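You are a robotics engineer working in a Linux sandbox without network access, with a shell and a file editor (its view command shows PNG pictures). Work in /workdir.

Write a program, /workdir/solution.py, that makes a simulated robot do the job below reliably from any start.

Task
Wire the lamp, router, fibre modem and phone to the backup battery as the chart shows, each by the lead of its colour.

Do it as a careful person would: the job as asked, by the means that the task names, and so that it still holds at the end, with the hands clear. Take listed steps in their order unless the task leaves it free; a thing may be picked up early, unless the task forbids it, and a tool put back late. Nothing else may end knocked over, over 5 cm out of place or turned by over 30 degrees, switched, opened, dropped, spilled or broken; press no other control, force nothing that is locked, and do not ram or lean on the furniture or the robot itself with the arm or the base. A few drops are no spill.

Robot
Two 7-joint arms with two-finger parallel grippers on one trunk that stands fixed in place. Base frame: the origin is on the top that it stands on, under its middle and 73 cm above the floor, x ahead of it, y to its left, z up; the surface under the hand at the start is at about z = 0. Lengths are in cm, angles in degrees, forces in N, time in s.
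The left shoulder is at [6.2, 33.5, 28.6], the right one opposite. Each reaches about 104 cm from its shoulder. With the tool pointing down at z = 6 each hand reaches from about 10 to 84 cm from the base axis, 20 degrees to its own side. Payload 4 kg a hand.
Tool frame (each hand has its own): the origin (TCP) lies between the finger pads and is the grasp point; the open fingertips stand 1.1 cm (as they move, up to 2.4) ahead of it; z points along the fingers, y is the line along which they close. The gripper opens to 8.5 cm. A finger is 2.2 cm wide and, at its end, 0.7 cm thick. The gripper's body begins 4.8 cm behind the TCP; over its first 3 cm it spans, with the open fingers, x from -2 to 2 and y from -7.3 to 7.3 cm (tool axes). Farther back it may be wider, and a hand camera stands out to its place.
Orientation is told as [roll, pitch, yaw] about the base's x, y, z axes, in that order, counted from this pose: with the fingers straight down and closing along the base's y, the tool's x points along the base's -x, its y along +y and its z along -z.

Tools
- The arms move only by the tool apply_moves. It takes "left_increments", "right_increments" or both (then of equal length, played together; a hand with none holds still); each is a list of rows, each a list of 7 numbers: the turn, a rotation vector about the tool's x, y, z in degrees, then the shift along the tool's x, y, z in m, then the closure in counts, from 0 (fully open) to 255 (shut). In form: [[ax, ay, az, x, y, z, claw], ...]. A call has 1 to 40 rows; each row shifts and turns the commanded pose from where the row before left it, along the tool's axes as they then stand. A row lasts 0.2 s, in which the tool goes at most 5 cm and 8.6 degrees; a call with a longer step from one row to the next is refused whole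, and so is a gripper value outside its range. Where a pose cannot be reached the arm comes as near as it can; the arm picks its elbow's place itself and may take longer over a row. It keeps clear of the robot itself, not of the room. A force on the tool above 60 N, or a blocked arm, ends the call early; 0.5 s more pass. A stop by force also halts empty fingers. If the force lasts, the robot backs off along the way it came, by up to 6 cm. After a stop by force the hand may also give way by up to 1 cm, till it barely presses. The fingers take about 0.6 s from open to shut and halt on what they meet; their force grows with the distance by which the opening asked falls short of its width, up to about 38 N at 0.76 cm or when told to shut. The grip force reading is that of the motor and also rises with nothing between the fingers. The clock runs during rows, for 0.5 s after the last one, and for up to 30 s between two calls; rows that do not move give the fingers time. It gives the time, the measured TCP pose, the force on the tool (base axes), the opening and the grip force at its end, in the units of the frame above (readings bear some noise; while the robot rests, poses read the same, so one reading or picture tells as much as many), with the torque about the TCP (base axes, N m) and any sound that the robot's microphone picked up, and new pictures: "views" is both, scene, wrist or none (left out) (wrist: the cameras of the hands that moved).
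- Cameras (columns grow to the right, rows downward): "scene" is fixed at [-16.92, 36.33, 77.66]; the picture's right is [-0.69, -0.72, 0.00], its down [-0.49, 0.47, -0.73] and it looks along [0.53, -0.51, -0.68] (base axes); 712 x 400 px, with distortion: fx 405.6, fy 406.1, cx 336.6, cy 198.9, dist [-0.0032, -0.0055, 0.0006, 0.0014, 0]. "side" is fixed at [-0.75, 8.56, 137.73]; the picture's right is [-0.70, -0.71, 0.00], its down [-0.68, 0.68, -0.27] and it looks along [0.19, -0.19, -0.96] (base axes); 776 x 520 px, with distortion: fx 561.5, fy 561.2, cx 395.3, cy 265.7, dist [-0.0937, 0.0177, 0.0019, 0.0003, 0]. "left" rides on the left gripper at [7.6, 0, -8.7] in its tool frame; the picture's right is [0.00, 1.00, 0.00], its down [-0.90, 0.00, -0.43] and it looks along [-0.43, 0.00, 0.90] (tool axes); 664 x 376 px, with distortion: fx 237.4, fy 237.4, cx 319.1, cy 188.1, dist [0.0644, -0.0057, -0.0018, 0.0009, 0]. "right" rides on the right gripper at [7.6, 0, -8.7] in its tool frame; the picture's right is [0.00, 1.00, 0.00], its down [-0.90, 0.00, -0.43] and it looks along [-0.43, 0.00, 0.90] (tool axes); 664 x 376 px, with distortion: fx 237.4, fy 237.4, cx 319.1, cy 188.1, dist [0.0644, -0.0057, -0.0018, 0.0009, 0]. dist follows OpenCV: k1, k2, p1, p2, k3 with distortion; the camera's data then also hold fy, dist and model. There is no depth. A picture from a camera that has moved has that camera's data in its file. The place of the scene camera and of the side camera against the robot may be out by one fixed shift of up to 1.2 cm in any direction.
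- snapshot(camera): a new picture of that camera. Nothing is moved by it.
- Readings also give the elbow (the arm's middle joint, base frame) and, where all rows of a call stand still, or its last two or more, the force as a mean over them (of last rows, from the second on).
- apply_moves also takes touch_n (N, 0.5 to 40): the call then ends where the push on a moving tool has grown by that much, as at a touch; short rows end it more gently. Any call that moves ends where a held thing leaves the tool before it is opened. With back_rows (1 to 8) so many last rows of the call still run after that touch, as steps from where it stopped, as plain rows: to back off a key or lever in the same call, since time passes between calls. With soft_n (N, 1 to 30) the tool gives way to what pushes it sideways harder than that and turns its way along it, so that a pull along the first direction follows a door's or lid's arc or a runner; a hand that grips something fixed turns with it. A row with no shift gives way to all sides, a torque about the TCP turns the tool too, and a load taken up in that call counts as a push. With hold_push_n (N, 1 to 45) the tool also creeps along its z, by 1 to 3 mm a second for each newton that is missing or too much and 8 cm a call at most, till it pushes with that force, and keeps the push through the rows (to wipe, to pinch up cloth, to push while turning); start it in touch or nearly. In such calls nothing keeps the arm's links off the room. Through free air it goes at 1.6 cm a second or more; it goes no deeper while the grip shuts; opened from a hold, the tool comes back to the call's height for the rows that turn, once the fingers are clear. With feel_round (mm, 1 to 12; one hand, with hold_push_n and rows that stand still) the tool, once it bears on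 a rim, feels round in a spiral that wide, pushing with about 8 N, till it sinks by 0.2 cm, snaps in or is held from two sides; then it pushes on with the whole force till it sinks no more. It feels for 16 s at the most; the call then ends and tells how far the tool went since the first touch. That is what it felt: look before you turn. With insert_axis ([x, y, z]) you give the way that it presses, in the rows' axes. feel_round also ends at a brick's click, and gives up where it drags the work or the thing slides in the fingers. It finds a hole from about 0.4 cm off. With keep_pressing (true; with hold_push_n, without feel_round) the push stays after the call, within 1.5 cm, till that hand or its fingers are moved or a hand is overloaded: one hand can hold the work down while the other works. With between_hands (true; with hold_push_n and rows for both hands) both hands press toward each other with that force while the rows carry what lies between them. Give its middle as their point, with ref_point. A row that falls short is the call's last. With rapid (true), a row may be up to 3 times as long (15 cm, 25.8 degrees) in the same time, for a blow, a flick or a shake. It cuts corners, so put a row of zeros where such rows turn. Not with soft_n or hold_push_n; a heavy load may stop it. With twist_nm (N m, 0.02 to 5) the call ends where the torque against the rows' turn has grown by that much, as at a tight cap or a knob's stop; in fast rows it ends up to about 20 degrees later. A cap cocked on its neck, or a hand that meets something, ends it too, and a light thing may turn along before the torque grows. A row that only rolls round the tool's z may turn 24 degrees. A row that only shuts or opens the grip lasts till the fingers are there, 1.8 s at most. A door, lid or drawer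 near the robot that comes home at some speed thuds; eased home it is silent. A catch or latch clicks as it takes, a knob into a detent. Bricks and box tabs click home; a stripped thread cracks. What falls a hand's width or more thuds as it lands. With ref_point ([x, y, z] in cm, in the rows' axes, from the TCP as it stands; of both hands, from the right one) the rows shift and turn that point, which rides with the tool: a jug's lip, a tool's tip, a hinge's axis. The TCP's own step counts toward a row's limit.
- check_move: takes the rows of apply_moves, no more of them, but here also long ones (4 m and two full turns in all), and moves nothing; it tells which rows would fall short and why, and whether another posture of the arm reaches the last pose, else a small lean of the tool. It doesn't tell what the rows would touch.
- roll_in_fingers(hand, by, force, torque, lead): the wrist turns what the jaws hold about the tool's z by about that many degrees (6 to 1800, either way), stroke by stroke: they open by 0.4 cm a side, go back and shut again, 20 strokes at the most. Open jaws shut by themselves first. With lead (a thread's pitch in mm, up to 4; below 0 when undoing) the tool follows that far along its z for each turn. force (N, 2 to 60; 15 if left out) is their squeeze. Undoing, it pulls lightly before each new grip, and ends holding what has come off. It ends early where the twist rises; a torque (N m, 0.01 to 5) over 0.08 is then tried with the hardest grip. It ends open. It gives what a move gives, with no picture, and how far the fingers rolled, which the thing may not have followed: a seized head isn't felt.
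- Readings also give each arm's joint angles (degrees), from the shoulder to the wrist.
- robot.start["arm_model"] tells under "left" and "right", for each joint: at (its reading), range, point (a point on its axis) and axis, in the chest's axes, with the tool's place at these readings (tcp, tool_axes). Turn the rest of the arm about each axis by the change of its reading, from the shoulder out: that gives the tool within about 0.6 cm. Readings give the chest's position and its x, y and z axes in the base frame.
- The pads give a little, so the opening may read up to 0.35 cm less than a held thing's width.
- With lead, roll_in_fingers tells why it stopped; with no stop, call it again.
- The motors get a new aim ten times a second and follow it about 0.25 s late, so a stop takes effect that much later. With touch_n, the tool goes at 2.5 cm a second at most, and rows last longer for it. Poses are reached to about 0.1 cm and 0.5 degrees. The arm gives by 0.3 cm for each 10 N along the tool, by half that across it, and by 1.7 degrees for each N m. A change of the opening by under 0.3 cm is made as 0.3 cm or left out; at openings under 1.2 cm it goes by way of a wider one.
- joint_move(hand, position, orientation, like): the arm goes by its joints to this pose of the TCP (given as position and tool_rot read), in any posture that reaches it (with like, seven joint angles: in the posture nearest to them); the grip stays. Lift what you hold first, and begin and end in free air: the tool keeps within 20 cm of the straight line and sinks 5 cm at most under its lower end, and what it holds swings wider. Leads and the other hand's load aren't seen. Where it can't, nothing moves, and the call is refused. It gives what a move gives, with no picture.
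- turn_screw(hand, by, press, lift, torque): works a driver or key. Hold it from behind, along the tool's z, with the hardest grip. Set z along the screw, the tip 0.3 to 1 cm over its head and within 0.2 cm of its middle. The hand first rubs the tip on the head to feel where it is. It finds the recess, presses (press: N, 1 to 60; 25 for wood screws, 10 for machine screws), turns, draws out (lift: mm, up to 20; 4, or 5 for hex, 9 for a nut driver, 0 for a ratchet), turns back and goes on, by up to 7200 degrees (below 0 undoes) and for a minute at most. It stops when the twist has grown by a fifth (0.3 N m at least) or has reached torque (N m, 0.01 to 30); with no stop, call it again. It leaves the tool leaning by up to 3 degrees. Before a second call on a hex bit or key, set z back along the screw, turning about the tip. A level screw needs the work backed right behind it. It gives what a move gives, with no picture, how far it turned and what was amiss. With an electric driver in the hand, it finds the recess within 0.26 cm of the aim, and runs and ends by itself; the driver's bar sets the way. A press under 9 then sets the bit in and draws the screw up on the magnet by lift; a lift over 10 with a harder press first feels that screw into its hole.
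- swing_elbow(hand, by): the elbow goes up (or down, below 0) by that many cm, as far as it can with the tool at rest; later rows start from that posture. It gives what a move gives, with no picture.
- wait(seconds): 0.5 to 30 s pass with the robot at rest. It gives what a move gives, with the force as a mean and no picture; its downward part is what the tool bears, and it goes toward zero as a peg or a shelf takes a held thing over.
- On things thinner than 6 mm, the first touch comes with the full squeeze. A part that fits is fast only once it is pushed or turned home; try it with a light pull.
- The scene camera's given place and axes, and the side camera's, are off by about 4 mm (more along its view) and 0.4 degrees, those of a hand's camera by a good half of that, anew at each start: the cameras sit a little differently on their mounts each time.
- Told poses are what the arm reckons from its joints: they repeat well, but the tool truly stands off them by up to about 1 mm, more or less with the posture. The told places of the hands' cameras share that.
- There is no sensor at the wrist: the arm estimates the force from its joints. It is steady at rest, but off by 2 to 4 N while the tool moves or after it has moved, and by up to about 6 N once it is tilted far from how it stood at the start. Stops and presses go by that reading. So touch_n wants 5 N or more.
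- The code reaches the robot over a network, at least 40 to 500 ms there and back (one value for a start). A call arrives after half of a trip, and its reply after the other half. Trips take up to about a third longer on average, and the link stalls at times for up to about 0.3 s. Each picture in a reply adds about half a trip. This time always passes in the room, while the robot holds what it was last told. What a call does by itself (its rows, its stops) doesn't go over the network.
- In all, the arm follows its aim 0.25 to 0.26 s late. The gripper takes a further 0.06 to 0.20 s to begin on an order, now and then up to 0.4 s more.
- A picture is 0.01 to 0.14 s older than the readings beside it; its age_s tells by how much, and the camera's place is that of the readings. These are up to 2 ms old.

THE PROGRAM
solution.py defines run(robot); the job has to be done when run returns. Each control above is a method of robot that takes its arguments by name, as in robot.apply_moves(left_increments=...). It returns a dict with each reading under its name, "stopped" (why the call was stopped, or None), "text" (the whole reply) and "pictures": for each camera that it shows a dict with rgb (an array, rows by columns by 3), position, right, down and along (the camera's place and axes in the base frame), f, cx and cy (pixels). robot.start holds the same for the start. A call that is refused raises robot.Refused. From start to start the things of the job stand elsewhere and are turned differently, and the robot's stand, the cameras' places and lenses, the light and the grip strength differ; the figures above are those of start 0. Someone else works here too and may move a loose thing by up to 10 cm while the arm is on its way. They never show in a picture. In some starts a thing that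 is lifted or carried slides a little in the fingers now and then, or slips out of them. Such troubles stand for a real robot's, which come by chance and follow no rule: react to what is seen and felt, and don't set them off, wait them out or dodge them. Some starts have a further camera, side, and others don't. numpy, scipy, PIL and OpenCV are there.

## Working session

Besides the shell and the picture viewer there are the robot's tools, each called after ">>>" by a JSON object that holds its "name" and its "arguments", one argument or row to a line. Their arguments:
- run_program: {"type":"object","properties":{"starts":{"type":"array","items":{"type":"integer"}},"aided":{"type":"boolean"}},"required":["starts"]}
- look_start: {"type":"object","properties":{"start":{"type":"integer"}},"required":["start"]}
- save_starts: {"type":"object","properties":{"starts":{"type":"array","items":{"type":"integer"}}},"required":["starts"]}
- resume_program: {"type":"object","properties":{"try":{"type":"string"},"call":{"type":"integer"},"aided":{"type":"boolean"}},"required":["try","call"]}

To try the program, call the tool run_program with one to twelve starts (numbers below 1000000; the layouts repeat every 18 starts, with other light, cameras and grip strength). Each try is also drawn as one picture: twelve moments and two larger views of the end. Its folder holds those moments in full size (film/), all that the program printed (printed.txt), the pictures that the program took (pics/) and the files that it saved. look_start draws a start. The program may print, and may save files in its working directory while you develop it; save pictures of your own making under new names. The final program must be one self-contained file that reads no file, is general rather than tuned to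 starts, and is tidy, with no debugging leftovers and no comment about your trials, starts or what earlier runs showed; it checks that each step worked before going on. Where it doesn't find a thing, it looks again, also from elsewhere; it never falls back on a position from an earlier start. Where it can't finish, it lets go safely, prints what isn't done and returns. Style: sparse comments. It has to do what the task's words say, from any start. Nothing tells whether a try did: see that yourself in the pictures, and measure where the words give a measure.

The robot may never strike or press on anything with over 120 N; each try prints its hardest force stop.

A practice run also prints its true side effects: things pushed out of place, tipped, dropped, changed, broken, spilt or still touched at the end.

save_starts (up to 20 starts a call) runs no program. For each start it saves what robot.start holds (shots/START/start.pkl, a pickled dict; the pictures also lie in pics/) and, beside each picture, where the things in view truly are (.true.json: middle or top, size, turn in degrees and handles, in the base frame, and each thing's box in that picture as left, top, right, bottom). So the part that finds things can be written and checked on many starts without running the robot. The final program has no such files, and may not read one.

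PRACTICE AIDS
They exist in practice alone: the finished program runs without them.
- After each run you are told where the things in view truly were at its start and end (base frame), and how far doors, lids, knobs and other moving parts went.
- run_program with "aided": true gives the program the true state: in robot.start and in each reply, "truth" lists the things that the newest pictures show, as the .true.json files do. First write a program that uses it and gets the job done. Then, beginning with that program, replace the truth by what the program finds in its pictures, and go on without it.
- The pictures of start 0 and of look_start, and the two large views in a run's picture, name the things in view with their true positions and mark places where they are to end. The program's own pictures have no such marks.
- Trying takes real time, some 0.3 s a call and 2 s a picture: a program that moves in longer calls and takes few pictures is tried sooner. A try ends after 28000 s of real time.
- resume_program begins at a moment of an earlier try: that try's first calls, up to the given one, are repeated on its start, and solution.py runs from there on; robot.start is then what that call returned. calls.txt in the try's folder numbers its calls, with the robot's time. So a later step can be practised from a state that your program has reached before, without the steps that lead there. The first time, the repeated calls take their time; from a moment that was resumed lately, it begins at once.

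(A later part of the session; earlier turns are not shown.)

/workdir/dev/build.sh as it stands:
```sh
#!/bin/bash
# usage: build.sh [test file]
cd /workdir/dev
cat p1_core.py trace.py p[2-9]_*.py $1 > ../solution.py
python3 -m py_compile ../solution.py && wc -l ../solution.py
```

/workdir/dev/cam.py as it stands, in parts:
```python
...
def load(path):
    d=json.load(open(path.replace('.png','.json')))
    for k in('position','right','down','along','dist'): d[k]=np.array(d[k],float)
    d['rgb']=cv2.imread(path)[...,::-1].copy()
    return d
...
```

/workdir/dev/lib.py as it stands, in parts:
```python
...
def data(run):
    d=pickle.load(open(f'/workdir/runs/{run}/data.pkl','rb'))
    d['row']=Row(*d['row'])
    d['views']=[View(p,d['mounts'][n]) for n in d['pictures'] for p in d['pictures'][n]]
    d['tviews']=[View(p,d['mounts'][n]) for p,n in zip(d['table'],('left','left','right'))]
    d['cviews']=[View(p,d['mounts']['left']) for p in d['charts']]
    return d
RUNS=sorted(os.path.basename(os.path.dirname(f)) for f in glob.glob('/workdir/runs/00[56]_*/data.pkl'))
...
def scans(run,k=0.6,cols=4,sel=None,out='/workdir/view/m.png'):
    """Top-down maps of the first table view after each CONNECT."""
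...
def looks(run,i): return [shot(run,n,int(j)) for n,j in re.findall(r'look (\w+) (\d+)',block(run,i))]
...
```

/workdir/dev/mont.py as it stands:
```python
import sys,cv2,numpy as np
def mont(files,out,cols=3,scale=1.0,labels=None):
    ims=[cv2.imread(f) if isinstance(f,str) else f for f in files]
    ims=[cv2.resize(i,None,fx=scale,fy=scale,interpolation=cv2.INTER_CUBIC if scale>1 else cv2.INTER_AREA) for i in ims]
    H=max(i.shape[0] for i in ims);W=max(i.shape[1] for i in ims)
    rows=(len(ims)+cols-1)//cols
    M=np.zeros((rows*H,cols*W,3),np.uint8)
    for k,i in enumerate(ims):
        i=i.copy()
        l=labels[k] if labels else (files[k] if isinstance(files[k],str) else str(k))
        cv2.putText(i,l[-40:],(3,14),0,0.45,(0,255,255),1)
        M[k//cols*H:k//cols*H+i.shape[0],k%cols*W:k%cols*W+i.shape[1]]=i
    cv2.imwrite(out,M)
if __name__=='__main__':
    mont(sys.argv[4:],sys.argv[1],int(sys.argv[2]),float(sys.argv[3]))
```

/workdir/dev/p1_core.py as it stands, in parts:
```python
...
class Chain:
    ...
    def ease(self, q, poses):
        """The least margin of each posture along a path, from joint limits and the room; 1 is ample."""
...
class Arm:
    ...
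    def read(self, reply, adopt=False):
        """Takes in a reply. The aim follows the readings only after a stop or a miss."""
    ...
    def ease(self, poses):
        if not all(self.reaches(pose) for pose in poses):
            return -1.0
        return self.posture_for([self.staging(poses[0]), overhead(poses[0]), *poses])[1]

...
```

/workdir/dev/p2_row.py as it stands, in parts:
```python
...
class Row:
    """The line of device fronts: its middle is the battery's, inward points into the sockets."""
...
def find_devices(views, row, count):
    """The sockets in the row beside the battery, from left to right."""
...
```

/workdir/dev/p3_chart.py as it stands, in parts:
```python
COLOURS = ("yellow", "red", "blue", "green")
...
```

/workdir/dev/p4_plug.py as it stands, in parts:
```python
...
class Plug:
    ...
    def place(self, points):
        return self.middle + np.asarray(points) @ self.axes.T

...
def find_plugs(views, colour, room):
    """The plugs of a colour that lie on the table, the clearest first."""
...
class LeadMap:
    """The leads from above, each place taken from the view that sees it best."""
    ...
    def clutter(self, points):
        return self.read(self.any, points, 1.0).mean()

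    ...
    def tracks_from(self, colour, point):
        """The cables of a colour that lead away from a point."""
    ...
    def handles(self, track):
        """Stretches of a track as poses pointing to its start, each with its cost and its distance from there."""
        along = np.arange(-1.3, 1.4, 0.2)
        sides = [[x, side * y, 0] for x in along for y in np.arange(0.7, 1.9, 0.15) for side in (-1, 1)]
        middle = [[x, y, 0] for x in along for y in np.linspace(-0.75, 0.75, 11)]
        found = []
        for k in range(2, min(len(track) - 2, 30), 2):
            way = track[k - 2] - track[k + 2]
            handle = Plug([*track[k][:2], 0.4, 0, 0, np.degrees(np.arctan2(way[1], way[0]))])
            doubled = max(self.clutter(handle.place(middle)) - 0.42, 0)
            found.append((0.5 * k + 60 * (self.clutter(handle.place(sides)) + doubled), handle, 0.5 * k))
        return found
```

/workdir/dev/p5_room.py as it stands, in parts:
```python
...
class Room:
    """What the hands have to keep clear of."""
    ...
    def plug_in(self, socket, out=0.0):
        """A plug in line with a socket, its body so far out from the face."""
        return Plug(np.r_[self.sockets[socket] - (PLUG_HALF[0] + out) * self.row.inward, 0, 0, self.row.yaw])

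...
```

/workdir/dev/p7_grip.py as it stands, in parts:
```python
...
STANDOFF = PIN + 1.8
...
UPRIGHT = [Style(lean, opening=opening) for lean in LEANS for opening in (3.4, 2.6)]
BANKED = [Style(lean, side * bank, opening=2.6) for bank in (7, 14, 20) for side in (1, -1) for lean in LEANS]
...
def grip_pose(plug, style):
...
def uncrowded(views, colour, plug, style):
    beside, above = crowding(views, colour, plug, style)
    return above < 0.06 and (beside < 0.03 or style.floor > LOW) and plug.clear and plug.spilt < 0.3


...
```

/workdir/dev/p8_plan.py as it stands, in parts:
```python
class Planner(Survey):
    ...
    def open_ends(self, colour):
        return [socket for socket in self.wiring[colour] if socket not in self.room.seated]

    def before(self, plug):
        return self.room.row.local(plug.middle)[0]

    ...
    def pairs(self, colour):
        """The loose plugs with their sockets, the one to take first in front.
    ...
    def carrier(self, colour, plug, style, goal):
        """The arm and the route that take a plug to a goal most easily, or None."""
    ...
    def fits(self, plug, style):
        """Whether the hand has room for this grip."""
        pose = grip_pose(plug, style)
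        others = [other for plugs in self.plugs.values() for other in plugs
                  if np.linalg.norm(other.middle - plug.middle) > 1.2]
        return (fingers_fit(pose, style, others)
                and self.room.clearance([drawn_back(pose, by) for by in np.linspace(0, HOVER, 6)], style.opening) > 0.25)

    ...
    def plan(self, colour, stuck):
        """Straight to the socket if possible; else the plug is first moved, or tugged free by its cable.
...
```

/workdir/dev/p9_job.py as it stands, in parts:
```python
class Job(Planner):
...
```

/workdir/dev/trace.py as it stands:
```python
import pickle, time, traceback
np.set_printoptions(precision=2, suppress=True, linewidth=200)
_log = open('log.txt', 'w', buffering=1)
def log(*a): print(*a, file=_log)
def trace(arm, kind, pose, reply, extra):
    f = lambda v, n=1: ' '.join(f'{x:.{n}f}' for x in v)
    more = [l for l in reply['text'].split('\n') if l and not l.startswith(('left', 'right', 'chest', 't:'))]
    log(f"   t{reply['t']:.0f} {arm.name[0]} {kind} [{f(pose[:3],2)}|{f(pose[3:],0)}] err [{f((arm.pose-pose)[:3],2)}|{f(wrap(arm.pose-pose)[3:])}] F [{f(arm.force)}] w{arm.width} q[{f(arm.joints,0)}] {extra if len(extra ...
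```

```bash
cd /workdir; cat > dev/offline.py <<'E'
exec(open('/workdir/dev/lib.py').read())
def log(*a): pass
class Fake:
    class Refused(Exception): pass
    def __init__(s,n): s.start=pickle.load(open(f'/workdir/shots/{n}/start.pkl','rb'))
WIRING={'yellow':(3,4),'red':(1,5),'blue':(0,6),'green':(2,7)}
def job_for(n,sockets,table,seated=()):
    j=Job(Fake(n%18)); sockets=np.array(sockets); j.room=Room(Row(sockets[:4].mean(0),0.0),sockets,j.arms); j.wiring=WIRING; j.table=table; j.room.seated=set(seated)
    j.plugs={c:find_plugs(j.table,c,j.room)[:len(j.open_ends(c))] for c in COLOURS if j.open_ends(c)}; j.map=LeadMap(j.table,j.room); return j
def job_at(run,i,seated=()):
    L=open(f'/workdir/runs/{run}/log.txt').read()
    return job_for(int(run.split('start')[1]),eval(re.findall(r'sockets (\[.*\]) yaw',L)[-1]),looks(run,i)[:2],seated)
def show(j,c,stuck=0):
    t=time.time()
    try: p=j.plan(c,stuck); return f'{c[0]}{p.socket} {p.kind} {p.arm.name[0]} d{j.before(p.plug):.1f} y{p.plug.yaw:.0f} l{p.style.lean}b{p.style.bank}{"^"*(p.style.floor>0.3)} {time.time()-t:.1f}s'
    except Setback as e: return str(e)
E
cat > /tmp/a.py <<'E'
exec(open('/workdir/dev/offline.py').read())
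for run in RUNS:
    d=data(run); n=int(run.split('start')[1])
    j=job_for(n,d['sockets'],d['tviews'][:2])
    print(n,' | '.join(show(j,c) for c in sorted(j.plugs,key=j.urgency)))
for i in 6,8,11,14,17:
    j=job_at('009_start9',i,(1,2,3) if i>13 else ()); print(i,j.plugs['red'],j.plugs['blue']); print('   ',show(j,'red' if i<13 else 'blue'),show(j,'red' if i<13 else 'blue',3),j.tugs)
E
python3 /tmp/a.py
```

```text
0 b0 direct r d5.3 y-102 l11b14 0.8s | y3 direct r d6.8 y72 l8b0 0.9s | g7 direct r d22.1 y115 l11b14 0.5s | r5 direct r d8.9 y-90 l11b0 0.4s
1 b0 direct r d5.0 y-78 l11b7 0.4s | y3 direct l d6.4 y64 l8b0 0.8s | g7 direct r d15.6 y100 l11b7 0.3s | r5 direct r d17.4 y-110 l11b0 0.4s
3 y3 direct l d5.0 y68 l11b-7 0.1s | b0 direct r d14.1 y-129 l11b0 0.4s | g7 direct r d20.8 y101 l11b14 0.5s | r5 direct r d15.5 y-69 l11b0 0.4s
13 y3 direct l d3.6 y84 l11b-20 0.2s | b6 direct l d4.6 y-57 l11b7 0.1s | r5 direct l d16.8 y-63 l11b0 0.1s | g7 direct l d16.4 y114 l11b0 0.1s
14 b0 direct l d4.3 y-61 l11b14 0.1s | y3 direct r d9.1 y85 l8b0 0.8s | g7 move l d20.3 y76 l0b0 2.4s | r5 direct r d17.3 y-127 l11b0 0.4s
15 y3 direct l d4.3 y93 l8b-14 0.1s | b0 direct r d12.8 y-106 l11b0 0.3s | g7 direct r d20.6 y79 l11b14 0.4s | r5 direct l d18.3 y-73 l11b0 0.1s
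2 b0 direct r d4.7 y-104 l11b14 0.4s | y3 direct l d10.1 y62 l11b0 0.1s | g2 direct l d25.0 y76 l11b0 0.4s | r5 direct r d22.2 y-90 l11b0 0.3s
4 y3 direct l d5.9 y99 l11b-14 0.1s | b0 direct l d9.4 y-59 l11b0 0.1s | g7 direct r d17.1 y75 l11b20 0.4s | r5 direct r d16.5 y-107 l11b0 0.3s
5 y3 direct l d8.3 y79 l11b0 0.1s | b0 direct r d12.4 y-79 l11b0 0.3s | g7 direct r d20.8 y123 l11b0 0.1s | r5 direct r d21.8 y-99 l11b0 0.4s
7 y3 direct l d8.2 y99 l11b0 0.1s | b0 direct r d10.7 y-103 l11b0 0.4s | g7 direct r d8.3 y88 l11b0 0.1s | r5 direct l d22.3 y-51 l11b0 0.1s
8 y3 direct l d5.3 y66 l11b-7 0.1s | b0 direct r d9.5 y-94 l11b0 0.4s | g7 direct r d18.7 y110 l11b14 0.4s | r5 direct l d19.7 y-57 l11b0 0.1s
9 r5 move l d5.9 y-126 l-15b0 1.6s | b0 direct r d5.9 y-115 l11b14 0.4s | y3 direct l d9.9 y83 l8b-7 2.2s | g7 direct r d18.2 y92 l11b7 0.2s
6 [Plug([33.39, -10.84, 0.8, 0.0, 0.0, -138.53] f1.00 s0.02), Plug([36.56, -6.17, 0.8, 0.0, 0.0, 238.35] f0.99 s0.09)] [Plug([27.24, -3.01, 0.8, 0.0, 0.0, -131.65] f0.96 s0.01), Plug([30.85, -4.51, 0.8, 0.0, 0.0, -111.97] f0.96 s0.03)]
    r1 direct r d9.9 y238 l11b0 0.4s r1 tug l d7.3 y-95 l0b0 1.7s [array([39.12, -1.38,  0.4 ])]
8 [Plug([31.23, -3.05, 0.8, 0.0, 0.0, 152.74] f0.97 s0.00), Plug([37.26, -3.08, 0.8, 0.0, 0.0, 131.5] f1.00 s0.17)] [Plug([28.31, -2.14, 0.8, 0.0, 0.0, 69.37] f0.91 s0.45), Plug([26.58, -3.88, 0.8, 0.0, 0.0, -155.31] f0.95 s0.59)]
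    r5 direct l d15.2 y153 l11b0 0.2s r1 tug l d5.0 y-89 l0b14 1.7s [array([41.45,  4.89,  0.4 ])]
11 [Plug([28.31, -13.0, 0.8, 0.0, 0.0, -167.21] f1.00 s0.00), Plug([38.86, -4.21, 0.8, 0.0, 0.0, -115.65] f0.95 s0.13)] [Plug([26.61, -3.94, 0.8, 0.0, 0.0, -154.84] f0.96 s0.54)]
    r1 direct r d7.6 y-116 l8b0 0.4s r1 tug l d6.8 y-68 l-15b0 0.4s [array([39.63, -0.1 ,  0.4 ])]
14 [Plug([28.21, -13.5, 0.8, 0.0, 0.0, -177.88] f0.99 s0.00)] [Plug([28.3, -2.26, 0.8, 0.0, 0.0, 70.44] f0.91 s0.45), Plug([26.61, -3.84, 0.8, 0.0, 0.0, -148.02] f0.95 s0.53)]
    b6 tug l d16.7 y-109 l0b0 1.3s b6 tug l d16.7 y-109 l0b0 1.3s [array([29.8 ,  1.45,  0.4 ]), array([29.8 ,  1.45,  0.4 ])]
17 [Plug([28.26, -13.51, 0.8, 0.0, 0.0, -177.56] f0.99 s0.01)] [Plug([23.97, -8.86, 0.8, 0.0, 0.0, 78.9] f0.87 s0.44), Plug([22.37, -10.03, 0.8, 0.0, 0.0, -153.28] f0.87 s0.50)]
    b6 tug l d21.1 y-106 l0b0 1.4s b6 tug l d21.1 y-106 l0b0 1.4s [array([25.38, -5.12,  0.4 ]), array([25.38, -5.12,  0.4 ])]
```

```bash
cd /workdir; cat > /tmp/a.py <<'E'
exec(open('/workdir/dev/offline.py').read())
d=data('006_start13'); j=job_for(13,d['sockets'],d['tviews'][:2]); print(j.plugs['blue'],j.pairs('blue'))
d=data('006_start9'); j=job_for(9,d['sockets'],d['tviews'][:2]); print(j.pairs('red'))
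p,s=j.pairs('red')[0]
for st in UPRIGHT[:2]+BANKED: print(st.lean,st.bank,uncrowded(j.table,'red',p,st),j.fits(p,st),[round(a.ease([grip_pose(p,st)]),2) for a in j.arms],bool(j.carrier('red',p,st,j.room.plug_in(s,STANDOFF))))
j=job_at('009_start9',14,(1,2,3))
middle = [[x, y, 0] for x in np.arange(-1.3, 1.4, 0.2) for y in np.linspace(-0.75, 0.75, 11)]
for t in j.map.tracks_from('blue',j.plugs['blue'][0].middle):
    print(len(t),[(round(c,1),h.middle[:2].round().tolist(),round(float(j.map.clutter(h.place(middle))),2)) for c,h,_ in j.map.handles(t)])
E
python3 /tmp/a.py
```

```text
[Plug([36.8, 10.83, 0.8, 0.0, 0.0, -57.5] f0.97 s0.01), Plug([32.45, 8.04, 0.8, 0.0, 0.0, -57.11] f0.97 s0.02)] [(Plug([36.8, 10.83, 0.8, 0.0, 0.0, -57.5] f0.97 s0.01), 6), (Plug([32.45, 8.04, 0.8, 0.0, 0.0, -57.11] f0.97 s0.02), 0)]
[(Plug([40.58, -9.3, 0.8, 0.0, 0.0, -125.75] f0.99 s0.00), 5), (Plug([36.41, -6.22, 0.8, 0.0, 0.0, -126.53] f0.99 s0.00), 1)]
11 0 True False [np.float64(1.0), np.float64(1.0)] True
11 0 True False [np.float64(1.0), np.float64(1.0)] True
11 7 True False [np.float64(1.0), np.float64(1.0)] True
8 7 True False [np.float64(1.0), np.float64(1.0)] True
11 -7 True False [np.float64(1.0), np.float64(1.0)] False
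8 -7 True False [np.float64(1.0), np.float64(1.0)] False
11 14 True False [np.float64(1.0), np.float64(1.0)] True
8 14 True False [np.float64(1.0), np.float64(1.0)] True
11 -14 True False [np.float64(1.0), np.float64(1.0)] False
8 -14 True False [np.float64(1.0), np.float64(1.0)] False
11 20 True False [np.float64(0.94), np.float64(1.0)] True
8 20 True False [np.float64(0.78), np.float64(1.0)] True
11 -20 True False [np.float64(1.0), np.float64(1.0)] False
8 -20 True False [np.float64(1.0), np.float64(1.0)] False
32 [(np.float32(5.4), [30.0, 1.0], 0.49), (np.float32(12.9), [30.0, 2.0], 0.55), (np.float32(18.8), [30.0, 3.0], 0.53), (np.float32(24.4), [31.0, 4.0], 0.47), (np.float32(23.3), [31.0, 5.0], 0.45), (np.float32(18.7), [31.0, 6.0], 0.47), (np.float32(14.6), [31.0, 7.0], 0.51), (np.float32(18.4), [31.0, 8.0], 0.51), (np.float32(22.1), [31.0, 9.0], 0.48), (np.float32(17.9), [31.0, 10.0], 0.39), (np.float32(14.5), [31.0, 11.0], 0.32), (np.float32(12.0), [31.0, 12.0], 0.31), (np.float32(13.0), [31.0, 13.0], 0.29), (np.float32(14.0), [31.0, 14.0], 0.3)]
3 []
2 []
```

```bash
cd /workdir; python3 - <<'E'
exec(open('/workdir/dev/offline.py').read())
print(data('006_start13')['sockets'].round(1).tolist())
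s=open('dev/p4_plug.py').read()
s=s.replace("doubled = max(self.clutter(handle.place(middle)) - 0.42, 0)","doubled = 2.5 * max(self.clutter(handle.place(middle)) - 0.38, 0)")
open('dev/p4_plug.py','w').write(s)
E
sed -n 60,95p dev/p2_row.py
```

```text
[[41.4, -0.0, 3.5], [41.4, -5.0, 3.5], [41.4, -10.0, 3.5], [41.4, -15.0, 3.5], [41.5, 29.5, 3.5], [44.0, 20.9, 3.5], [41.4, 14.0, 3.5], [41.4, -28.5, 3.5]]
            best = (comb[i, j], Row([xs[i], ys[j]], yaw))
    log('battery score', best[0])  # DEV
    return best[1]


def find_devices(views, row, count):
    """The sockets in the row beside the battery, from left to right."""
    step = 0.12
    centres = grid(row.at(0, 0, SOCKET_HEIGHT), row.along, row.inward, np.arange(-52, 52, step), np.arange(-2.5, 2.5, step))
    scores = np.sort([ndimage.maximum_filter(ring_score(view, centres, row.along, 12), 3) for view in views], 0)
    score = ndimage.gaussian_filter(scores[-2:].mean(0), 0.7)
    aside = row.local(centres)[1]
    score[np.abs(aside) < OUTLETS[0] + 6] = 0
    found = []
    while len(found) < count and score.max() > 0.6:
        peak = np.unravel_index(score.argmax(), score.shape)
        log('device', aside[peak].round(1), score[peak].round(2))  # DEV
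        found.append(centres[peak])
        score[np.abs(aside - aside[peak]) < 7] = 0
    log('next best', score.max().round(2))  # DEV
    return sorted(found, key=lambda point: -row.local(point)[1])


def sight_socket(view, socket, row, reach=0.7):
    """The pixel of a socket's middle, near where it is expected, or None."""
    offsets = np.linspace(-reach, reach, 41)
    centres = grid(socket, row.along, UP, offsets, offsets)
    score = ndimage.gaussian_filter(ring_score(view, centres, row.along, 14), 1.0, mode="nearest")
    peak = np.unravel_index(score.argmax(), score.shape)
    if score[peak] < 0.6 or min(peak) < 2 or max(peak) > len(offsets) - 3:
        return None
    weights = np.clip(score - 0.93 * score[peak], 0, None)
    return view.project(np.tensordot(weights, centres, 2) / weights.sum())


def adjust(pictures, sockets, row):
```

```bash
cd /workdir; python3 - <<'E'
exec(open('/workdir/dev/offline.py').read())
d=data('006_start13'); print(np.round(find_devices(d['views'],d['row'],4),1).tolist())
E
bash dev/build.sh
```

```text
[[41.4, 29.5, 3.5], [41.4, 13.9, 3.5], [41.5, -28.6, 3.5], [41.3, -43.4, 3.5]]
1470 ../solution.py
```

>>> {"name": "run_program", "arguments": {
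  "starts": [0,3,5,9,13,2]
}}

```text
start 0: the program ran to its end; ended at 1236 s after 645 calls; force stops 2, the hardest at 79 N; side effects: none; picture: runs/010_start0/film.png
truly, at the start (base frame, cm): yellow lead middle [24.5, -41.9, 0.4]; yellow plug middle [30.6, -25.7, 0.8], turned -118.0 degrees; yellow plug middle [34.7, -29.6, 0.8], turned -106.0 degrees; red lead middle [29.3, 6.4, 0.3]; red plug middle [27.3, -10.1, 0.8], turned 94.0 degrees; red plug middle [32.5, -10.0, 0.8], turned 84.0 degrees; blue lead middle [35.7, 12.7, 0.3]; blue plug middle [31.0, -2.9, 0.8], turned -147.0 degrees; blue plug middle [36.1, -3.9, 0.8], turned 68.0 degrees; green lead middle [24.2, -33.9, 0.3]; green plug middle [14.6, -20.1, 0.8], turned 146.0 degrees; green plug middle [19.3, -18.0, 0.8], turned 171.0 degrees
truly, at the end (base frame, cm): yellow lead middle [31.1, -1.2, 2.1]; yellow plug middle [39.9, 24.4, 3.5], turned 87.0 degrees; yellow plug middle [40.0, -20.0, 3.5], turned 18.0 degrees; red lead middle [29.4, 8.8, 0.9]; red plug middle [29.1, -9.9, 0.8], turned 136.0 degrees; red plug middle [40.0, 9.0, 3.5], turned 51.0 degrees; blue lead middle [30.2, -12.1, 1.8]; blue plug middle [40.0, -33.5, 3.5], turned 176.0 degrees; blue plug middle [40.0, -5.0, 3.5], turned 92.0 degrees; green lead middle [32.3, -29.1, 2.4]; green plug middle [40.0, -15.0, 3.5], turned 74.0 degrees; green plug middle [39.8, -48.4, 3.6], turned 132.0 degrees
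Not done: the red lead is not plugged into the battery

start 3: the program ran to its end; ended at 671 s after 318 calls; force stops 3, the hardest at 77 N; side effects: none; picture: runs/010_start3/film.png
truly, at the start (base frame, cm): yellow lead middle [33.0, -29.0, 0.3]; yellow plug middle [36.6, -12.6, 0.8], turned 159.0 degrees; yellow plug middle [41.4, -14.6, 0.8], turned 65.0 degrees; red lead middle [22.7, 27.1, 0.3]; red plug middle [26.0, 10.7, 0.8], turned 112.0 degrees; red plug middle [30.9, 12.5, 0.8], turned 109.0 degrees; blue lead middle [36.6, 12.6, 0.3]; blue plug middle [28.3, -0.8, 0.8], turned 60.0 degrees; blue plug middle [32.4, -4.0, 0.8], turned 63.0 degrees; green lead middle [27.0, -40.6, 0.4]; green plug middle [20.9, -24.6, 0.8], turned 94.0 degrees; green plug middle [25.6, -24.5, 0.8], turned -78.0 degrees
truly, at the end (base frame, cm): yellow lead middle [33.7, 6.9, 1.3]; yellow plug middle [44.9, 29.4, 3.5], turned 31.0 degrees; yellow plug middle [45.0, -15.0, 3.5], turned -63.0 degrees; red lead middle [29.3, 3.4, 1.1]; red plug middle [45.0, -5.0, 3.5], turned -171.0 degrees; red plug middle [45.0, 14.0, 3.5], turned -167.0 degrees; blue lead middle [30.1, -14.9, 1.2]; blue plug middle [45.0, -28.5, 3.5], turned -177.0 degrees; blue plug middle [45.0, 0.0, 3.5], turned -180.0 degrees; green lead middle [30.9, -26.9, 1.2]; green plug middle [45.0, -10.0, 3.5], turned 7.0 degrees; green plug middle [45.0, -43.5, 3.5], turned 49.0 degrees
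All four leads are plugged in.

start 5: the program ran to its end; ended at 815 s after 338 calls; force stops 0; side effects: none; picture: runs/010_start5/film.png
truly, at the start (base frame, cm): yellow lead middle [31.8, -27.1, 0.4]; yellow plug middle [33.1, -10.6, 0.8], turned -102.0 degrees; yellow plug middle [38.3, -11.6, 0.8], turned -76.0 degrees; red lead middle [25.4, 19.9, 0.5]; red plug middle [19.6, 4.3, 0.8], turned 45.0 degrees; red plug middle [24.7, 3.1, 0.8], turned -100.0 degrees; blue lead middle [26.7, 19.8, 0.3]; blue plug middle [29.1, 2.4, 0.8], turned 102.0 degrees; blue plug middle [34.1, 5.9, 0.8], turned 123.0 degrees; green lead middle [33.2, -25.0, 0.4]; green plug middle [21.5, -13.2, 0.8], turned 154.0 degrees; green plug middle [25.6, -10.0, 0.8], turned 146.0 degrees
truly, at the end (base frame, cm): yellow lead middle [34.7, 5.8, 1.6]; yellow plug middle [45.0, 29.5, 3.5], turned 3.0 degrees; yellow plug middle [44.9, -15.0, 3.5], turned 29.0 degrees; red lead middle [34.2, 7.3, 1.9]; red plug middle [44.9, -5.0, 3.4], turned 179.0 degrees; red plug middle [45.0, 14.0, 3.5], turned 90.0 degrees; blue lead middle [33.1, -8.4, 1.3]; blue plug middle [45.0, 0.0, 3.5], turned 150.0 degrees; green lead middle [33.7, -26.8, 1.2]; green plug middle [44.9, -43.4, 3.5], turned 70.0 degrees; green plug middle [45.0, -10.0, 3.5], turned -96.0 degrees
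All four leads are plugged in.

start 9: the program ran to its end; ended at 859 s after 430 calls; force stops 0; side effects: none; picture: runs/010_start9/film.png
truly, at the start (base frame, cm): yellow lead middle [27.6, -37.8, 0.3]; yellow plug middle [32.6, -20.9, 0.8], turned 47.0 degrees; yellow plug middle [36.6, -25.5, 0.8], turned -171.0 degrees; red lead middle [34.5, 5.2, 0.3]; red plug middle [36.4, -6.2, 0.8], turned 41.0 degrees; red plug middle [40.6, -9.2, 0.8], turned 66.0 degrees; blue lead middle [39.4, 21.9, 0.3]; blue plug middle [35.8, 7.0, 0.8], turned 59.0 degrees; blue plug middle [40.5, 4.8, 0.8], turned 81.0 degrees; green lead middle [24.9, -38.1, 0.5]; green plug middle [23.1, -21.5, 0.8], turned 52.0 degrees; green plug middle [28.3, -21.9, 0.8], turned -88.0 degrees
truly, at the end (base frame, cm): yellow lead middle [33.6, 6.8, 1.3]; yellow plug middle [45.0, 29.5, 3.5], turned 19.0 degrees; yellow plug middle [45.0, -15.0, 3.5], turned 72.0 degrees; red lead middle [34.9, 3.8, 1.8]; red plug middle [45.0, -5.0, 3.5], turned 90.0 degrees; red plug middle [45.0, 14.0, 3.5], turned 138.0 degrees; blue lead middle [33.7, -12.7, 1.9]; blue plug middle [45.0, -28.5, 3.5], turned -98.0 degrees; blue plug middle [45.0, 0.0, 3.5], turned 95.0 degrees; green lead middle [31.0, -27.2, 2.2]; green plug middle [45.0, -10.0, 3.5], turned -72.0 degrees; green plug middle [45.0, -43.5, 3.5], turned -78.0 degrees
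All four leads are plugged in.

start 13: the program ran to its end; ended at 1120 s after 635 calls; force stops 8, the hardest at 134 N; side effects: none; picture: runs/010_start13/film.png
truly, at the start (base frame, cm): yellow lead middle [33.8, -28.1, 0.4]; yellow plug middle [32.8, -11.5, 0.8], turned 165.0 degrees; yellow plug middle [37.9, -12.0, 0.8], turned 89.0 degrees; red lead middle [14.8, 10.1, 0.3]; red plug middle [20.0, -5.8, 0.8], turned 119.0 degrees; red plug middle [24.6, -3.4, 0.8], turned 116.0 degrees; blue lead middle [25.8, 23.4, 0.3]; blue plug middle [32.5, 8.1, 0.8], turned 145.0 degrees; blue plug middle [36.8, 10.9, 0.8], turned 140.0 degrees; green lead middle [30.0, -31.6, 0.4]; green plug middle [21.5, -16.8, 0.8], turned 137.0 degrees; green plug middle [25.1, -16.3, 0.8], turned -118.0 degrees
truly, at the end (base frame, cm): yellow lead middle [30.0, 4.5, 2.7]; yellow plug middle [39.9, 29.4, 3.5], turned -33.0 degrees; yellow plug middle [39.9, -15.0, 3.4], turned 77.0 degrees; red lead middle [24.1, 5.4, 1.6]; red plug middle [40.0, -5.0, 3.5], turned -132.0 degrees; red plug middle [39.9, 14.0, 3.4], turned 176.0 degrees; blue lead middle [31.5, 12.2, 1.9]; blue plug middle [24.1, -0.5, 0.8], turned 180.0 degrees; blue plug middle [39.9, -0.1, 3.4], turned -136.0 degrees; green lead middle [32.8, -23.0, 3.7]; green plug middle [40.0, -10.0, 3.5], turned 95.0 degrees; green plug middle [40.0, -43.5, 3.5], turned 84.0 degrees
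Not done: the blue lead is not plugged into its device

start 2: the program ran to its end; ended at 615 s after 297 calls; force stops 0; side effects: none; picture: runs/010_start2/film.png
truly, at the start (base frame, cm): yellow lead middle [27.0, -26.1, 0.3]; yellow plug middle [31.8, -10.1, 0.8], turned -5.0 degrees; yellow plug middle [36.5, -12.3, 0.8], turned -7.0 degrees; red lead middle [21.3, 16.8, 0.3]; red plug middle [19.0, 0.2, 0.8], turned 93.0 degrees; red plug middle [24.2, 0.3, 0.8], turned 90.0 degrees; blue lead middle [38.4, 25.3, 0.3]; blue plug middle [36.7, 9.8, 0.8], turned 85.0 degrees; blue plug middle [41.8, 8.6, 0.8], turned 89.0 degrees; green lead middle [20.3, -41.7, 0.3]; green plug middle [21.5, -25.0, 0.8], turned 49.0 degrees; green plug middle [26.6, -26.2, 0.8], turned 92.0 degrees
truly, at the end (base frame, cm): yellow lead middle [33.7, 7.1, 1.2]; yellow plug middle [44.9, 29.5, 3.5], turned -1.0 degrees; yellow plug middle [45.0, -15.0, 3.5], turned 73.0 degrees; red lead middle [29.3, 6.3, 1.2]; red plug middle [45.0, -5.0, 3.5], turned -165.0 degrees; red plug middle [45.0, 14.0, 3.5], turned -107.0 degrees; blue lead middle [33.3, -14.3, 1.6]; blue plug middle [44.9, -28.5, 3.4], turned -155.0 degrees; blue plug middle [45.0, 0.0, 3.5], turned 96.0 degrees; green lead middle [30.9, -26.8, 1.1]; green plug middle [44.9, -10.0, 3.5], turned -4.0 degrees; green plug middle [45.0, -43.5, 3.5], turned -75.0 degrees
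All four leads are plugged in.
```

```bash
cd /workdir; python3 dev/rep.py 010
```

```text
== start 0 L 0 [] t 1236 Not done: the red lead is not plugged into the battery
0 b0 direct R (36,-4,-100) l11b14 g-.19,-.01 ih.00,-.01,.03 T-.49 P28:.13* S-.03
1 y3 direct R (35,-30,73) l8 g-.01,-.09 ih-.04,.05,.01 T-.70 P28:.07* S.01
2 y4 direct L (31,-23,23) l11^ z0.94 p1 g-.11,.13 !! stopped in row 2 (left hand): the force on the tool passed its limit at 60 N (the readings are from after the 
3 y4 direct L (25,-15,70) l11 g.01,-.05 ih.07,.07,-.05 T-.94 FELT-.37,.01,.04 P28:-.00* S-.03
4 g2 move R (25,-4,81) l30b-14T^ !! the green plug is not where it was
5 g2 move R (25,-4,79) l30b14T^ z1.25 p13
6 g2 direct L (19,-8,74) l11 g-.05,-.01 ih.09,.01,.03 T-.95 FELT-.53,.12,.03 P28:.03* S.07
7 g7 move L (26,-6,92) l-15^
8 g7 direct R (18,-2,139) l11 z0.93 p6 g-.01,-.13 ih-.05,-.03,-.13 T-.67 P28:.03 S-.17 S.03
9 r5 direct R (32,-10,-89) l11b-7 g.05,-.03 ih.02,.09,-.09 T-.74 P28:.01* S-.07
10 b6 direct R (31,-3,-85) l8^ g.01,.03 ih-.02,-.13,-.01 T-.60 P28:.06* S-.03
11 r !! no red plug can be taken hold of
12 r !! no red plug can be taken hold of
13 r !! no red plug can be taken hold of
14 r !! no red plug can be taken hold of
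15 r !! no red plug can be taken hold of
16 r !! no red plug can be taken hold of
17 r !! no red plug can be taken hold of
18 r !! no red plug can be taken hold of
19 r !! no red plug can be taken hold of
20 r !! no red plug can be taken hold of
21 r !! no red plug can be taken hold of
22 r !! no red plug can be taken hold of
23 r !! no red plug can be taken hold of
24 r !! no red plug can be taken hold of
25 r !! no red plug can be taken hold of
26 r !! no red plug can be taken hold of
27 r !! no red plug can be taken hold of
28 r !! no red plug can be taken hold of
29 r !! no red plug can be taken hold of
== start 2 L 2 [] t 615 All four leads are plugged in.
0 b0 direct R (42,9,-102) l11b14 g-.15,.13,.99 ih.04,-.13,.05 T-.47 P28:.14* S-.03
1 y3 direct R (37,-12,65) l11 g-.09,-.07 ih.02,.05,-.03 T-.68 P28:.00* S-.03
2 y4 direct L (32,-10,58) l11 g-.05,-.11 ih-.04,-.01,.09 T-.89 FELT-.57,.01,.09 P28:-.02* S.01
3 g7 direct R (27,-26,79) l11b14 g-.17,-.01 ih-.00,-.13,.07 T-.72 P28:.13* S.01
4 g2 direct L (21,-25,78) l11 g-.03,-.09 ih-.04,-.03,.09 T-.71 P28:.10* S-.01
5 b6 direct L (38,6,-35) l11^ g.17,-.19 ih-.10,.19,-.23 T-.84 FELT-.56,-.06,-.17 P28:-.07* S.01
6 r5 direct L (30,2,-60) l11^ g.01,-.07 ih-.08,.03,-.05 T-.67 P28:-.02* S-.01
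7 r1 direct R (19,0,-89) l11 g-.01,.05 ih.04,.23,-.09 T-.59 P28:.01* S-.07 I7 S.01 I6 S.01 I3 S-.01 I2 S-.01 I1 S-.07 I0 S-.01 I5 S-.07 I4 S.07
== start 3 L 3 [] t 671 All four leads are plugged in.
0 y3 direct L (41,-14,67) l11b-7 g.11,-.21 ih.17,.15,-.09 T-.70 P28:.11* S-.01
1 b0 direct R (32,-4,-129) l11 g-.03,.03 ih-.02,.07,-.09 T-.68 P28:.01* S-.03
2 y4 direct L (37,-13,63) l11 g-.01,-.19 ih.15,-.05,.03 T-.63 P28:.07* S-.01
3 g7 direct R (25,-24,104) l11b14 g.19,-.15 ih-.03,.23,-.17 T-.96 FELT-.61,.11,-.12 P28:-.08* S.07
4 g2 direct L (21,-25,98) l11 g.01,-.17 ih.11,-.05,.03 T-.44 P28:.11* S-.05
5 b6 direct R (32,-1,-110) l11^ g-.09,.03 ih.00,-.15,-.01 T-.90 FELT-.41,.04,.00 P28:.05* S-.01
6 r1 direct R (26,11,-68) l11^ g-.05,-.01 ih-.00,.01,.01 T-.59 P28:.01* S-.01
7 r5 tug R (29,17,-54) l0
8 r5 direct R (34,7,-57) l11 g.01,-.17 ih.01,.09,-.13 T-1.02 FELT-.23,.00,.19 P28:-.14 S.07 S.05 I7 S-.01 I6 S.01 I3 S-.05 I2 S-.07 I1 S-.09 I0 S-.05 I5 S-.03 I4 S.05
== start 5 L 5 [] t 815 All four leads are plugged in.
0 y3 direct L (38,-12,78) l11 g.01,-.25 ih.16,.07,-.03 T-.91 FELT-.51,.11,-.05 P28:-.42 S.47 P40:.01* S.03
1 b0 direct R (34,6,-79) l11 g.01,-.03 ih-.10,.05,-.11 T-.75 FELT-.53,-.06,.06 P28:.05* S-.13
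2 y4 direct L (33,-11,76) l11 g.05,-.39 ih.13,.05,-.11 T-.65 P28:.06* S-.13
3 g7 tug R (30,-9,92) l0
4 g7 direct R (25,-5,91) l11 g.03,-.09 ih-.14,.01,-.11 T-.69 P28:.07* S-.09
5 g2 direct L (32,-2,92) l11^ g.13,-.27 ih.18,.11,-.05 T-.80 FELT-.43,.17,.03 P28:.04* S-.01
6 b6 direct L (30,3,-63) l11b-7^ g-.07,-.19 ih.13,-.05,-.25 T-.90 FELT-.37,.07,.15 P28:.08* S-.11
7 r5 direct R (22,-8,-103) l11 g.03,.07 ih-.09,.07,-.09 T-.94 FELT-.55,-.06,.09 P28:.00* S-.11
8 r1 direct R (20,4,-93) l11 g.07,-.03 ih-.10,.25,-.07 T-.91 FELT-.37,-.08,-.03 P28:-.02* S-.01 I7 S-.05 I6 S-.11 I3 S.03 I2 S-.15 I1 S-.05 I0 S-.03 I5 S-.19 I4 S-.07
== start 9 L 9 [] t 859 All four leads are plugged in.
0 b0 direct R (41,5,-114) l11b14 g-.07,.05,.98 ih-.03,-.09,.07 T-.46 P28:.14* S-.05
1 r5 move R (41,-9,-126) l-15
2 y3 direct L (37,-26,83) l8b-7 g.01,-.09,.99 ih-.02,.03,-.03 T-.73 P28:.09* S-.07
3 y4 direct L (33,-21,49) l11 g.01,-.41 ih.01,.05,.07 T-.63 P28:.05* S-.03
4 g7 move L (26,-21,83) l-15b14^ z0.95 p2
5 g7 direct R (30,-14,87) l11 g-.03,-.01 ih-.12,-.03,-.09 T-.91 FELT-.52,-.05,.00 P28:.02* S-.05
6 g2 direct L (22,-21,100) l11 g.01,-.07 ih-.04,.05,.01 T-.69 P28:.07* S-.07
7 b6 direct R (40,7,-69) l11 g.07,-.07 ih-.12,-.07,-.11 T-.65 P28:.05* S-.07
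8 r1 direct R (37,-6,-132) l11b7^ g.21,-1.11,.32 !! the red plug is not held with its pin ahead
9 r1 direct R (37,-9,-114) l11^ g-1.23,.15 ih-.06,-.05,.07 T-.55 P28:.20* S-.05
10 r5 tug R (42,-8,-94) l0b14
11 r5 direct R (32,-12,-83) l11^ z1.57 p31 g.03,-.63 ih-.08,-.01,-.67 T-.73 P28:-.65 S-.13 S-1.23f0.00 I7 S-.07 I6 S-.09 I3 S-.05 I2 S-.11 I1 S-.07 I0 S-.03 I5 S-1.23f0.00 I4 S-.01
12 r5 direct L (42,12,-1) l11 g.05,-.01 ih-.01,.01,-.03 T-.69 P28:.07* S-.03 I4 S-.01 I5 S-.03 I0 S.01 I1 S-.05 I2 S-.07 I3 S-.01 I6 S-.05 I7 S-.11
== start 13 L 13 [] t 1120 Not done: the blue lead is not plugged into its device
0 y3 direct L (38,-12,85) l11b-20 g-.25,-.25 ih.07,-.21,.11 T-.45 P28:.22* S-.01
1 b0 direct L (37,11,-57) l11b7 g.03,-.07 ih.02,.11,-.11 T-.68 P28:.03* S-.05
2 y4 direct L (33,-12,90) l8 g-.03,-.15 ih.11,-.09,.03 T-.48 P28:.15* S-.05
3 g2 direct L (12,-9,165) l11 g-.03,-.11 ih.02,-.05,.07 T-.62 P28:.16* S-.01
4 g7 direct R (14,-5,144) l11 g.01,-.03,.98 ih.06,.05,-.01 T-.78 FELT-.56,.03,-.02 P28:-.11* S.11
5 b6 direct L (34,6,4) l11 g-.09,.17 !! SNAG row 9
6 b6 direct L (32,-8,-19) l11 z0.97 p6 !! the fingers did not close on the blue lead alone
7 b6 direct L (32,-8,-20) l11 z1.01 p6 !! the fingers did not close on the blue lead alone
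8 b6 move L (32,-9,-23) l0 z0.98 p6
9 b6 direct R (22,-15,-90) l8 z1.50 p31 !! the right hand fell short
10 r5 direct R (27,-2,-48) l11^ g.13,-.17 ih.09,.25,-.15 T-.83 FELT-.43,.06,-.38 P28:.04* S.01
11 r1 direct R (19,-5,-60) l11 g-.09,-.17 ih.05,.17,-.05 T-.59 P28:.02* S-.11
12 b !! no blue plug can be taken hold of
13 b6 tug R (35,1,-31) l0 !! SNAG row 2
14 b !! no blue plug can be taken hold of
15 b !! no blue plug can be taken hold of
16 b !! no blue plug can be taken hold of
17 b !! no blue plug can be taken hold of
18 b !! no blue plug can be taken hold of
19 b !! no blue plug can be taken hold of
20 b !! no blue plug can be taken hold of
21 b !! no blue plug can be taken hold of
22 b !! no blue plug can be taken hold of
23 b !! no blue plug can be taken hold of
24 b !! no blue plug can be taken hold of
25 b !! no blue plug can be taken hold of
26 b !! no blue plug can be taken hold of
27 b !! no blue plug can be taken hold of
28 b !! no blue plug can be taken hold of
29 b !! no blue plug can be taken hold of
```

```bash
cd /workdir; for s in 0 3 13; do echo == $s; awk '/^ROUND/{r++} /passed its limit|blocked|fell short/{print r-1": "substr($0,1,520)}' runs/010_start$s/log.txt | sed 's/q\[[^]]*\]//; s/(the readings are from after the[^)]*)//' | cut -c1-400; done; cat > /tmp/a.py <<'E'
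exec(open('/workdir/dev/lib.py').read())
scans('010_start0',0.75,3,[2,3,4,8,10,11],'/tmp/m0.png')
scans('010_start13',0.75,3,[2,3,5,6,9,10,12,14,29],'/tmp/m1.png')
cv2.imwrite('/workdir/view/m.png',np.vstack([cv2.imread('/tmp/m0.png'),cv2.imread('/tmp/m1.png')]))
E
python3 /tmp/a.py
```

```text
== 0
2:    t266 l play [34.51 24.52 13.00|0 -11 -0] err [-4.79 -48.17 -7.59|0.2 0.0 22.2] F [-1.2 -1.2 -0.9] w1.67  {'touch_n': 14} ['stops so far: 1, the hardest at 60 N', 'stopped in row 2 (left hand): the force on the tool passed its limit at 60 N ; the commanded pose is now the measured one']
2: SETBACK stopped in row 2 (left hand): the force on the tool passed its limit at 60 N ; the commanded pose is now the measured one
4:    t351 l play [28.47 -8.51 28.00|0 14 -0] err [8.07 31.77 -16.85|-0.9 -18.5 1.9] F [-0.3 0.1 -1.5] w2.77   ['stops so far: 2, the hardest at 79 N', 'stopped in row 3 (left hand): the force on the tool passed its limit at 79 N ; the commanded pose is now the measured one']
4: look failed stopped in row 3 (left hand): the force on the tool passed its limit at 79 N ; the commanded pose is now the measured one
== 3
3:    t260 l play [32.00 29.44 31.00|0 0 -0] err [10.25 -0.04 -20.29|-0.2 -3.6 -0.1] F [-0.2 0.6 -8.3] w2.76   ['stops so far: 1, the hardest at 74 N', 'stopped in row 2 (left hand): the force on the tool passed its limit at 74 N ; the commanded pose is now the measured one']
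3:    t262 l joint [32.00 6.00 31.00|0 0 0] err [9.03 21.80 -19.89|-1.9 0.9 5.8] F [-2.6 3.6 -2.9] w2.76  [ 47.  10.   0.  95.   0.  75. 133.] ['stops so far: 2, the hardest at 77 N', 'stopped (left hand): the force on the tool passed its limit at 77 N ; the commanded pose is now the measured one']
3:    t263 l play [32.00 27.80 31.00|0 0 6] err [7.48 -0.24 -18.64|-0.1 6.1 -1.3] F [-5.0 0.4 -0.1] w2.76   ['stops so far: 3, the hardest at 77 N', 'stopped in row 3 (left hand): the force on the tool passed its limit at 69 N ; the commanded pose is now the measured one']
== 13
1: look failed the left hand fell short
3:    t262 l play [32.00 29.50 31.00|0 0 -0] err [5.38 -0.04 -20.41|-0.1 -1.9 -0.2] F [-0.7 -1.3 -5.7] w2.77   ['stops so far: 1, the hardest at 77 N', 'stopped in row 2 (left hand): the force on the tool passed its limit at 77 N ; the commanded pose is now the measured one']
3:    t263 l joint [32.00 6.00 31.00|0 0 0] err [4.76 22.53 -20.20|-0.8 1.1 4.6] F [-0.9 -0.4 -0.6] w2.77  [ 47.  10.   0.  95.   0.  75. 133.] ['stops so far: 2, the hardest at 84 N', 'stopped (left hand): the force on the tool passed its limit at 84 N ; the commanded pose is now the measured one']
3:    t264 l play [32.00 28.53 31.00|0 0 5] err [3.30 0.25 -19.32|1.8 8.8 -0.6] F [-2.0 -0.9 -3.3] w2.77   ['stops so far: 3, the hardest at 84 N', 'stopped in row 3 (left hand): the force on the tool passed its limit at 81 N ; the commanded pose is now the measured one']
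3:    t265 l play [32.00 28.78 31.00|0 0 4] err [2.09 0.02 -18.54|1.5 13.7 -0.4] F [0.5 -0.7 -1.7] w2.77   ['stops so far: 4, the hardest at 84 N', 'stopped in row 3 (left hand): the force on the tool passed its limit at 75 N ; the commanded pose is now the measured one']
3:    t267 l joint [32.00 6.00 31.00|0 0 20] err [1.63 21.08 -18.32|1.9 16.4 -7.9] F [0.0 0.6 -0.9] w2.77  [ 47.  10.   0.  95.   0.  75. 113.] ['stops so far: 5, the hardest at 89 N', 'stopped (left hand): the force on the tool passed its limit at 89 N ; the commanded pose is now the measured one']
3:    t268 l play [32.00 27.08 31.00|0 0 12] err [0.65 0.14 -17.38|4.7 20.4 0.0] F [-0.5 -1.4 -0.7] w2.77   ['stops so far: 6, the hardest at 89 N', 'stopped in row 3 (left hand): the force on the tool passed its limit at 70 N ; the commanded pose is now the measured one']
3:    t269 l play [32.00 27.22 31.00|0 0 12] err [-0.27 0.04 -16.72|4.9 23.5 -0.2] F [0.4 -0.7 -1.3] w2.77   ['stops so far: 7, the hardest at 89 N', 'stopped in row 3 (left hand): the force on the tool passed its limit at 65 N ; the commanded pose is now the measured one']
3:    t270 l joint [32.00 6.00 31.00|0 0 -20] err [0.10 19.21 -15.96|3.0 22.5 29.0] F [0.6 -0.4 -1.1] w2.77  [  6.  14. -52.  95.  11.  76. 140.] ['stops so far: 8, the hardest at 134 N', 'stopped (left hand): the force on the tool passed its limit at 134 N ; the commanded pose is now the measured one']
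9: SETBACK the right hand fell short
```

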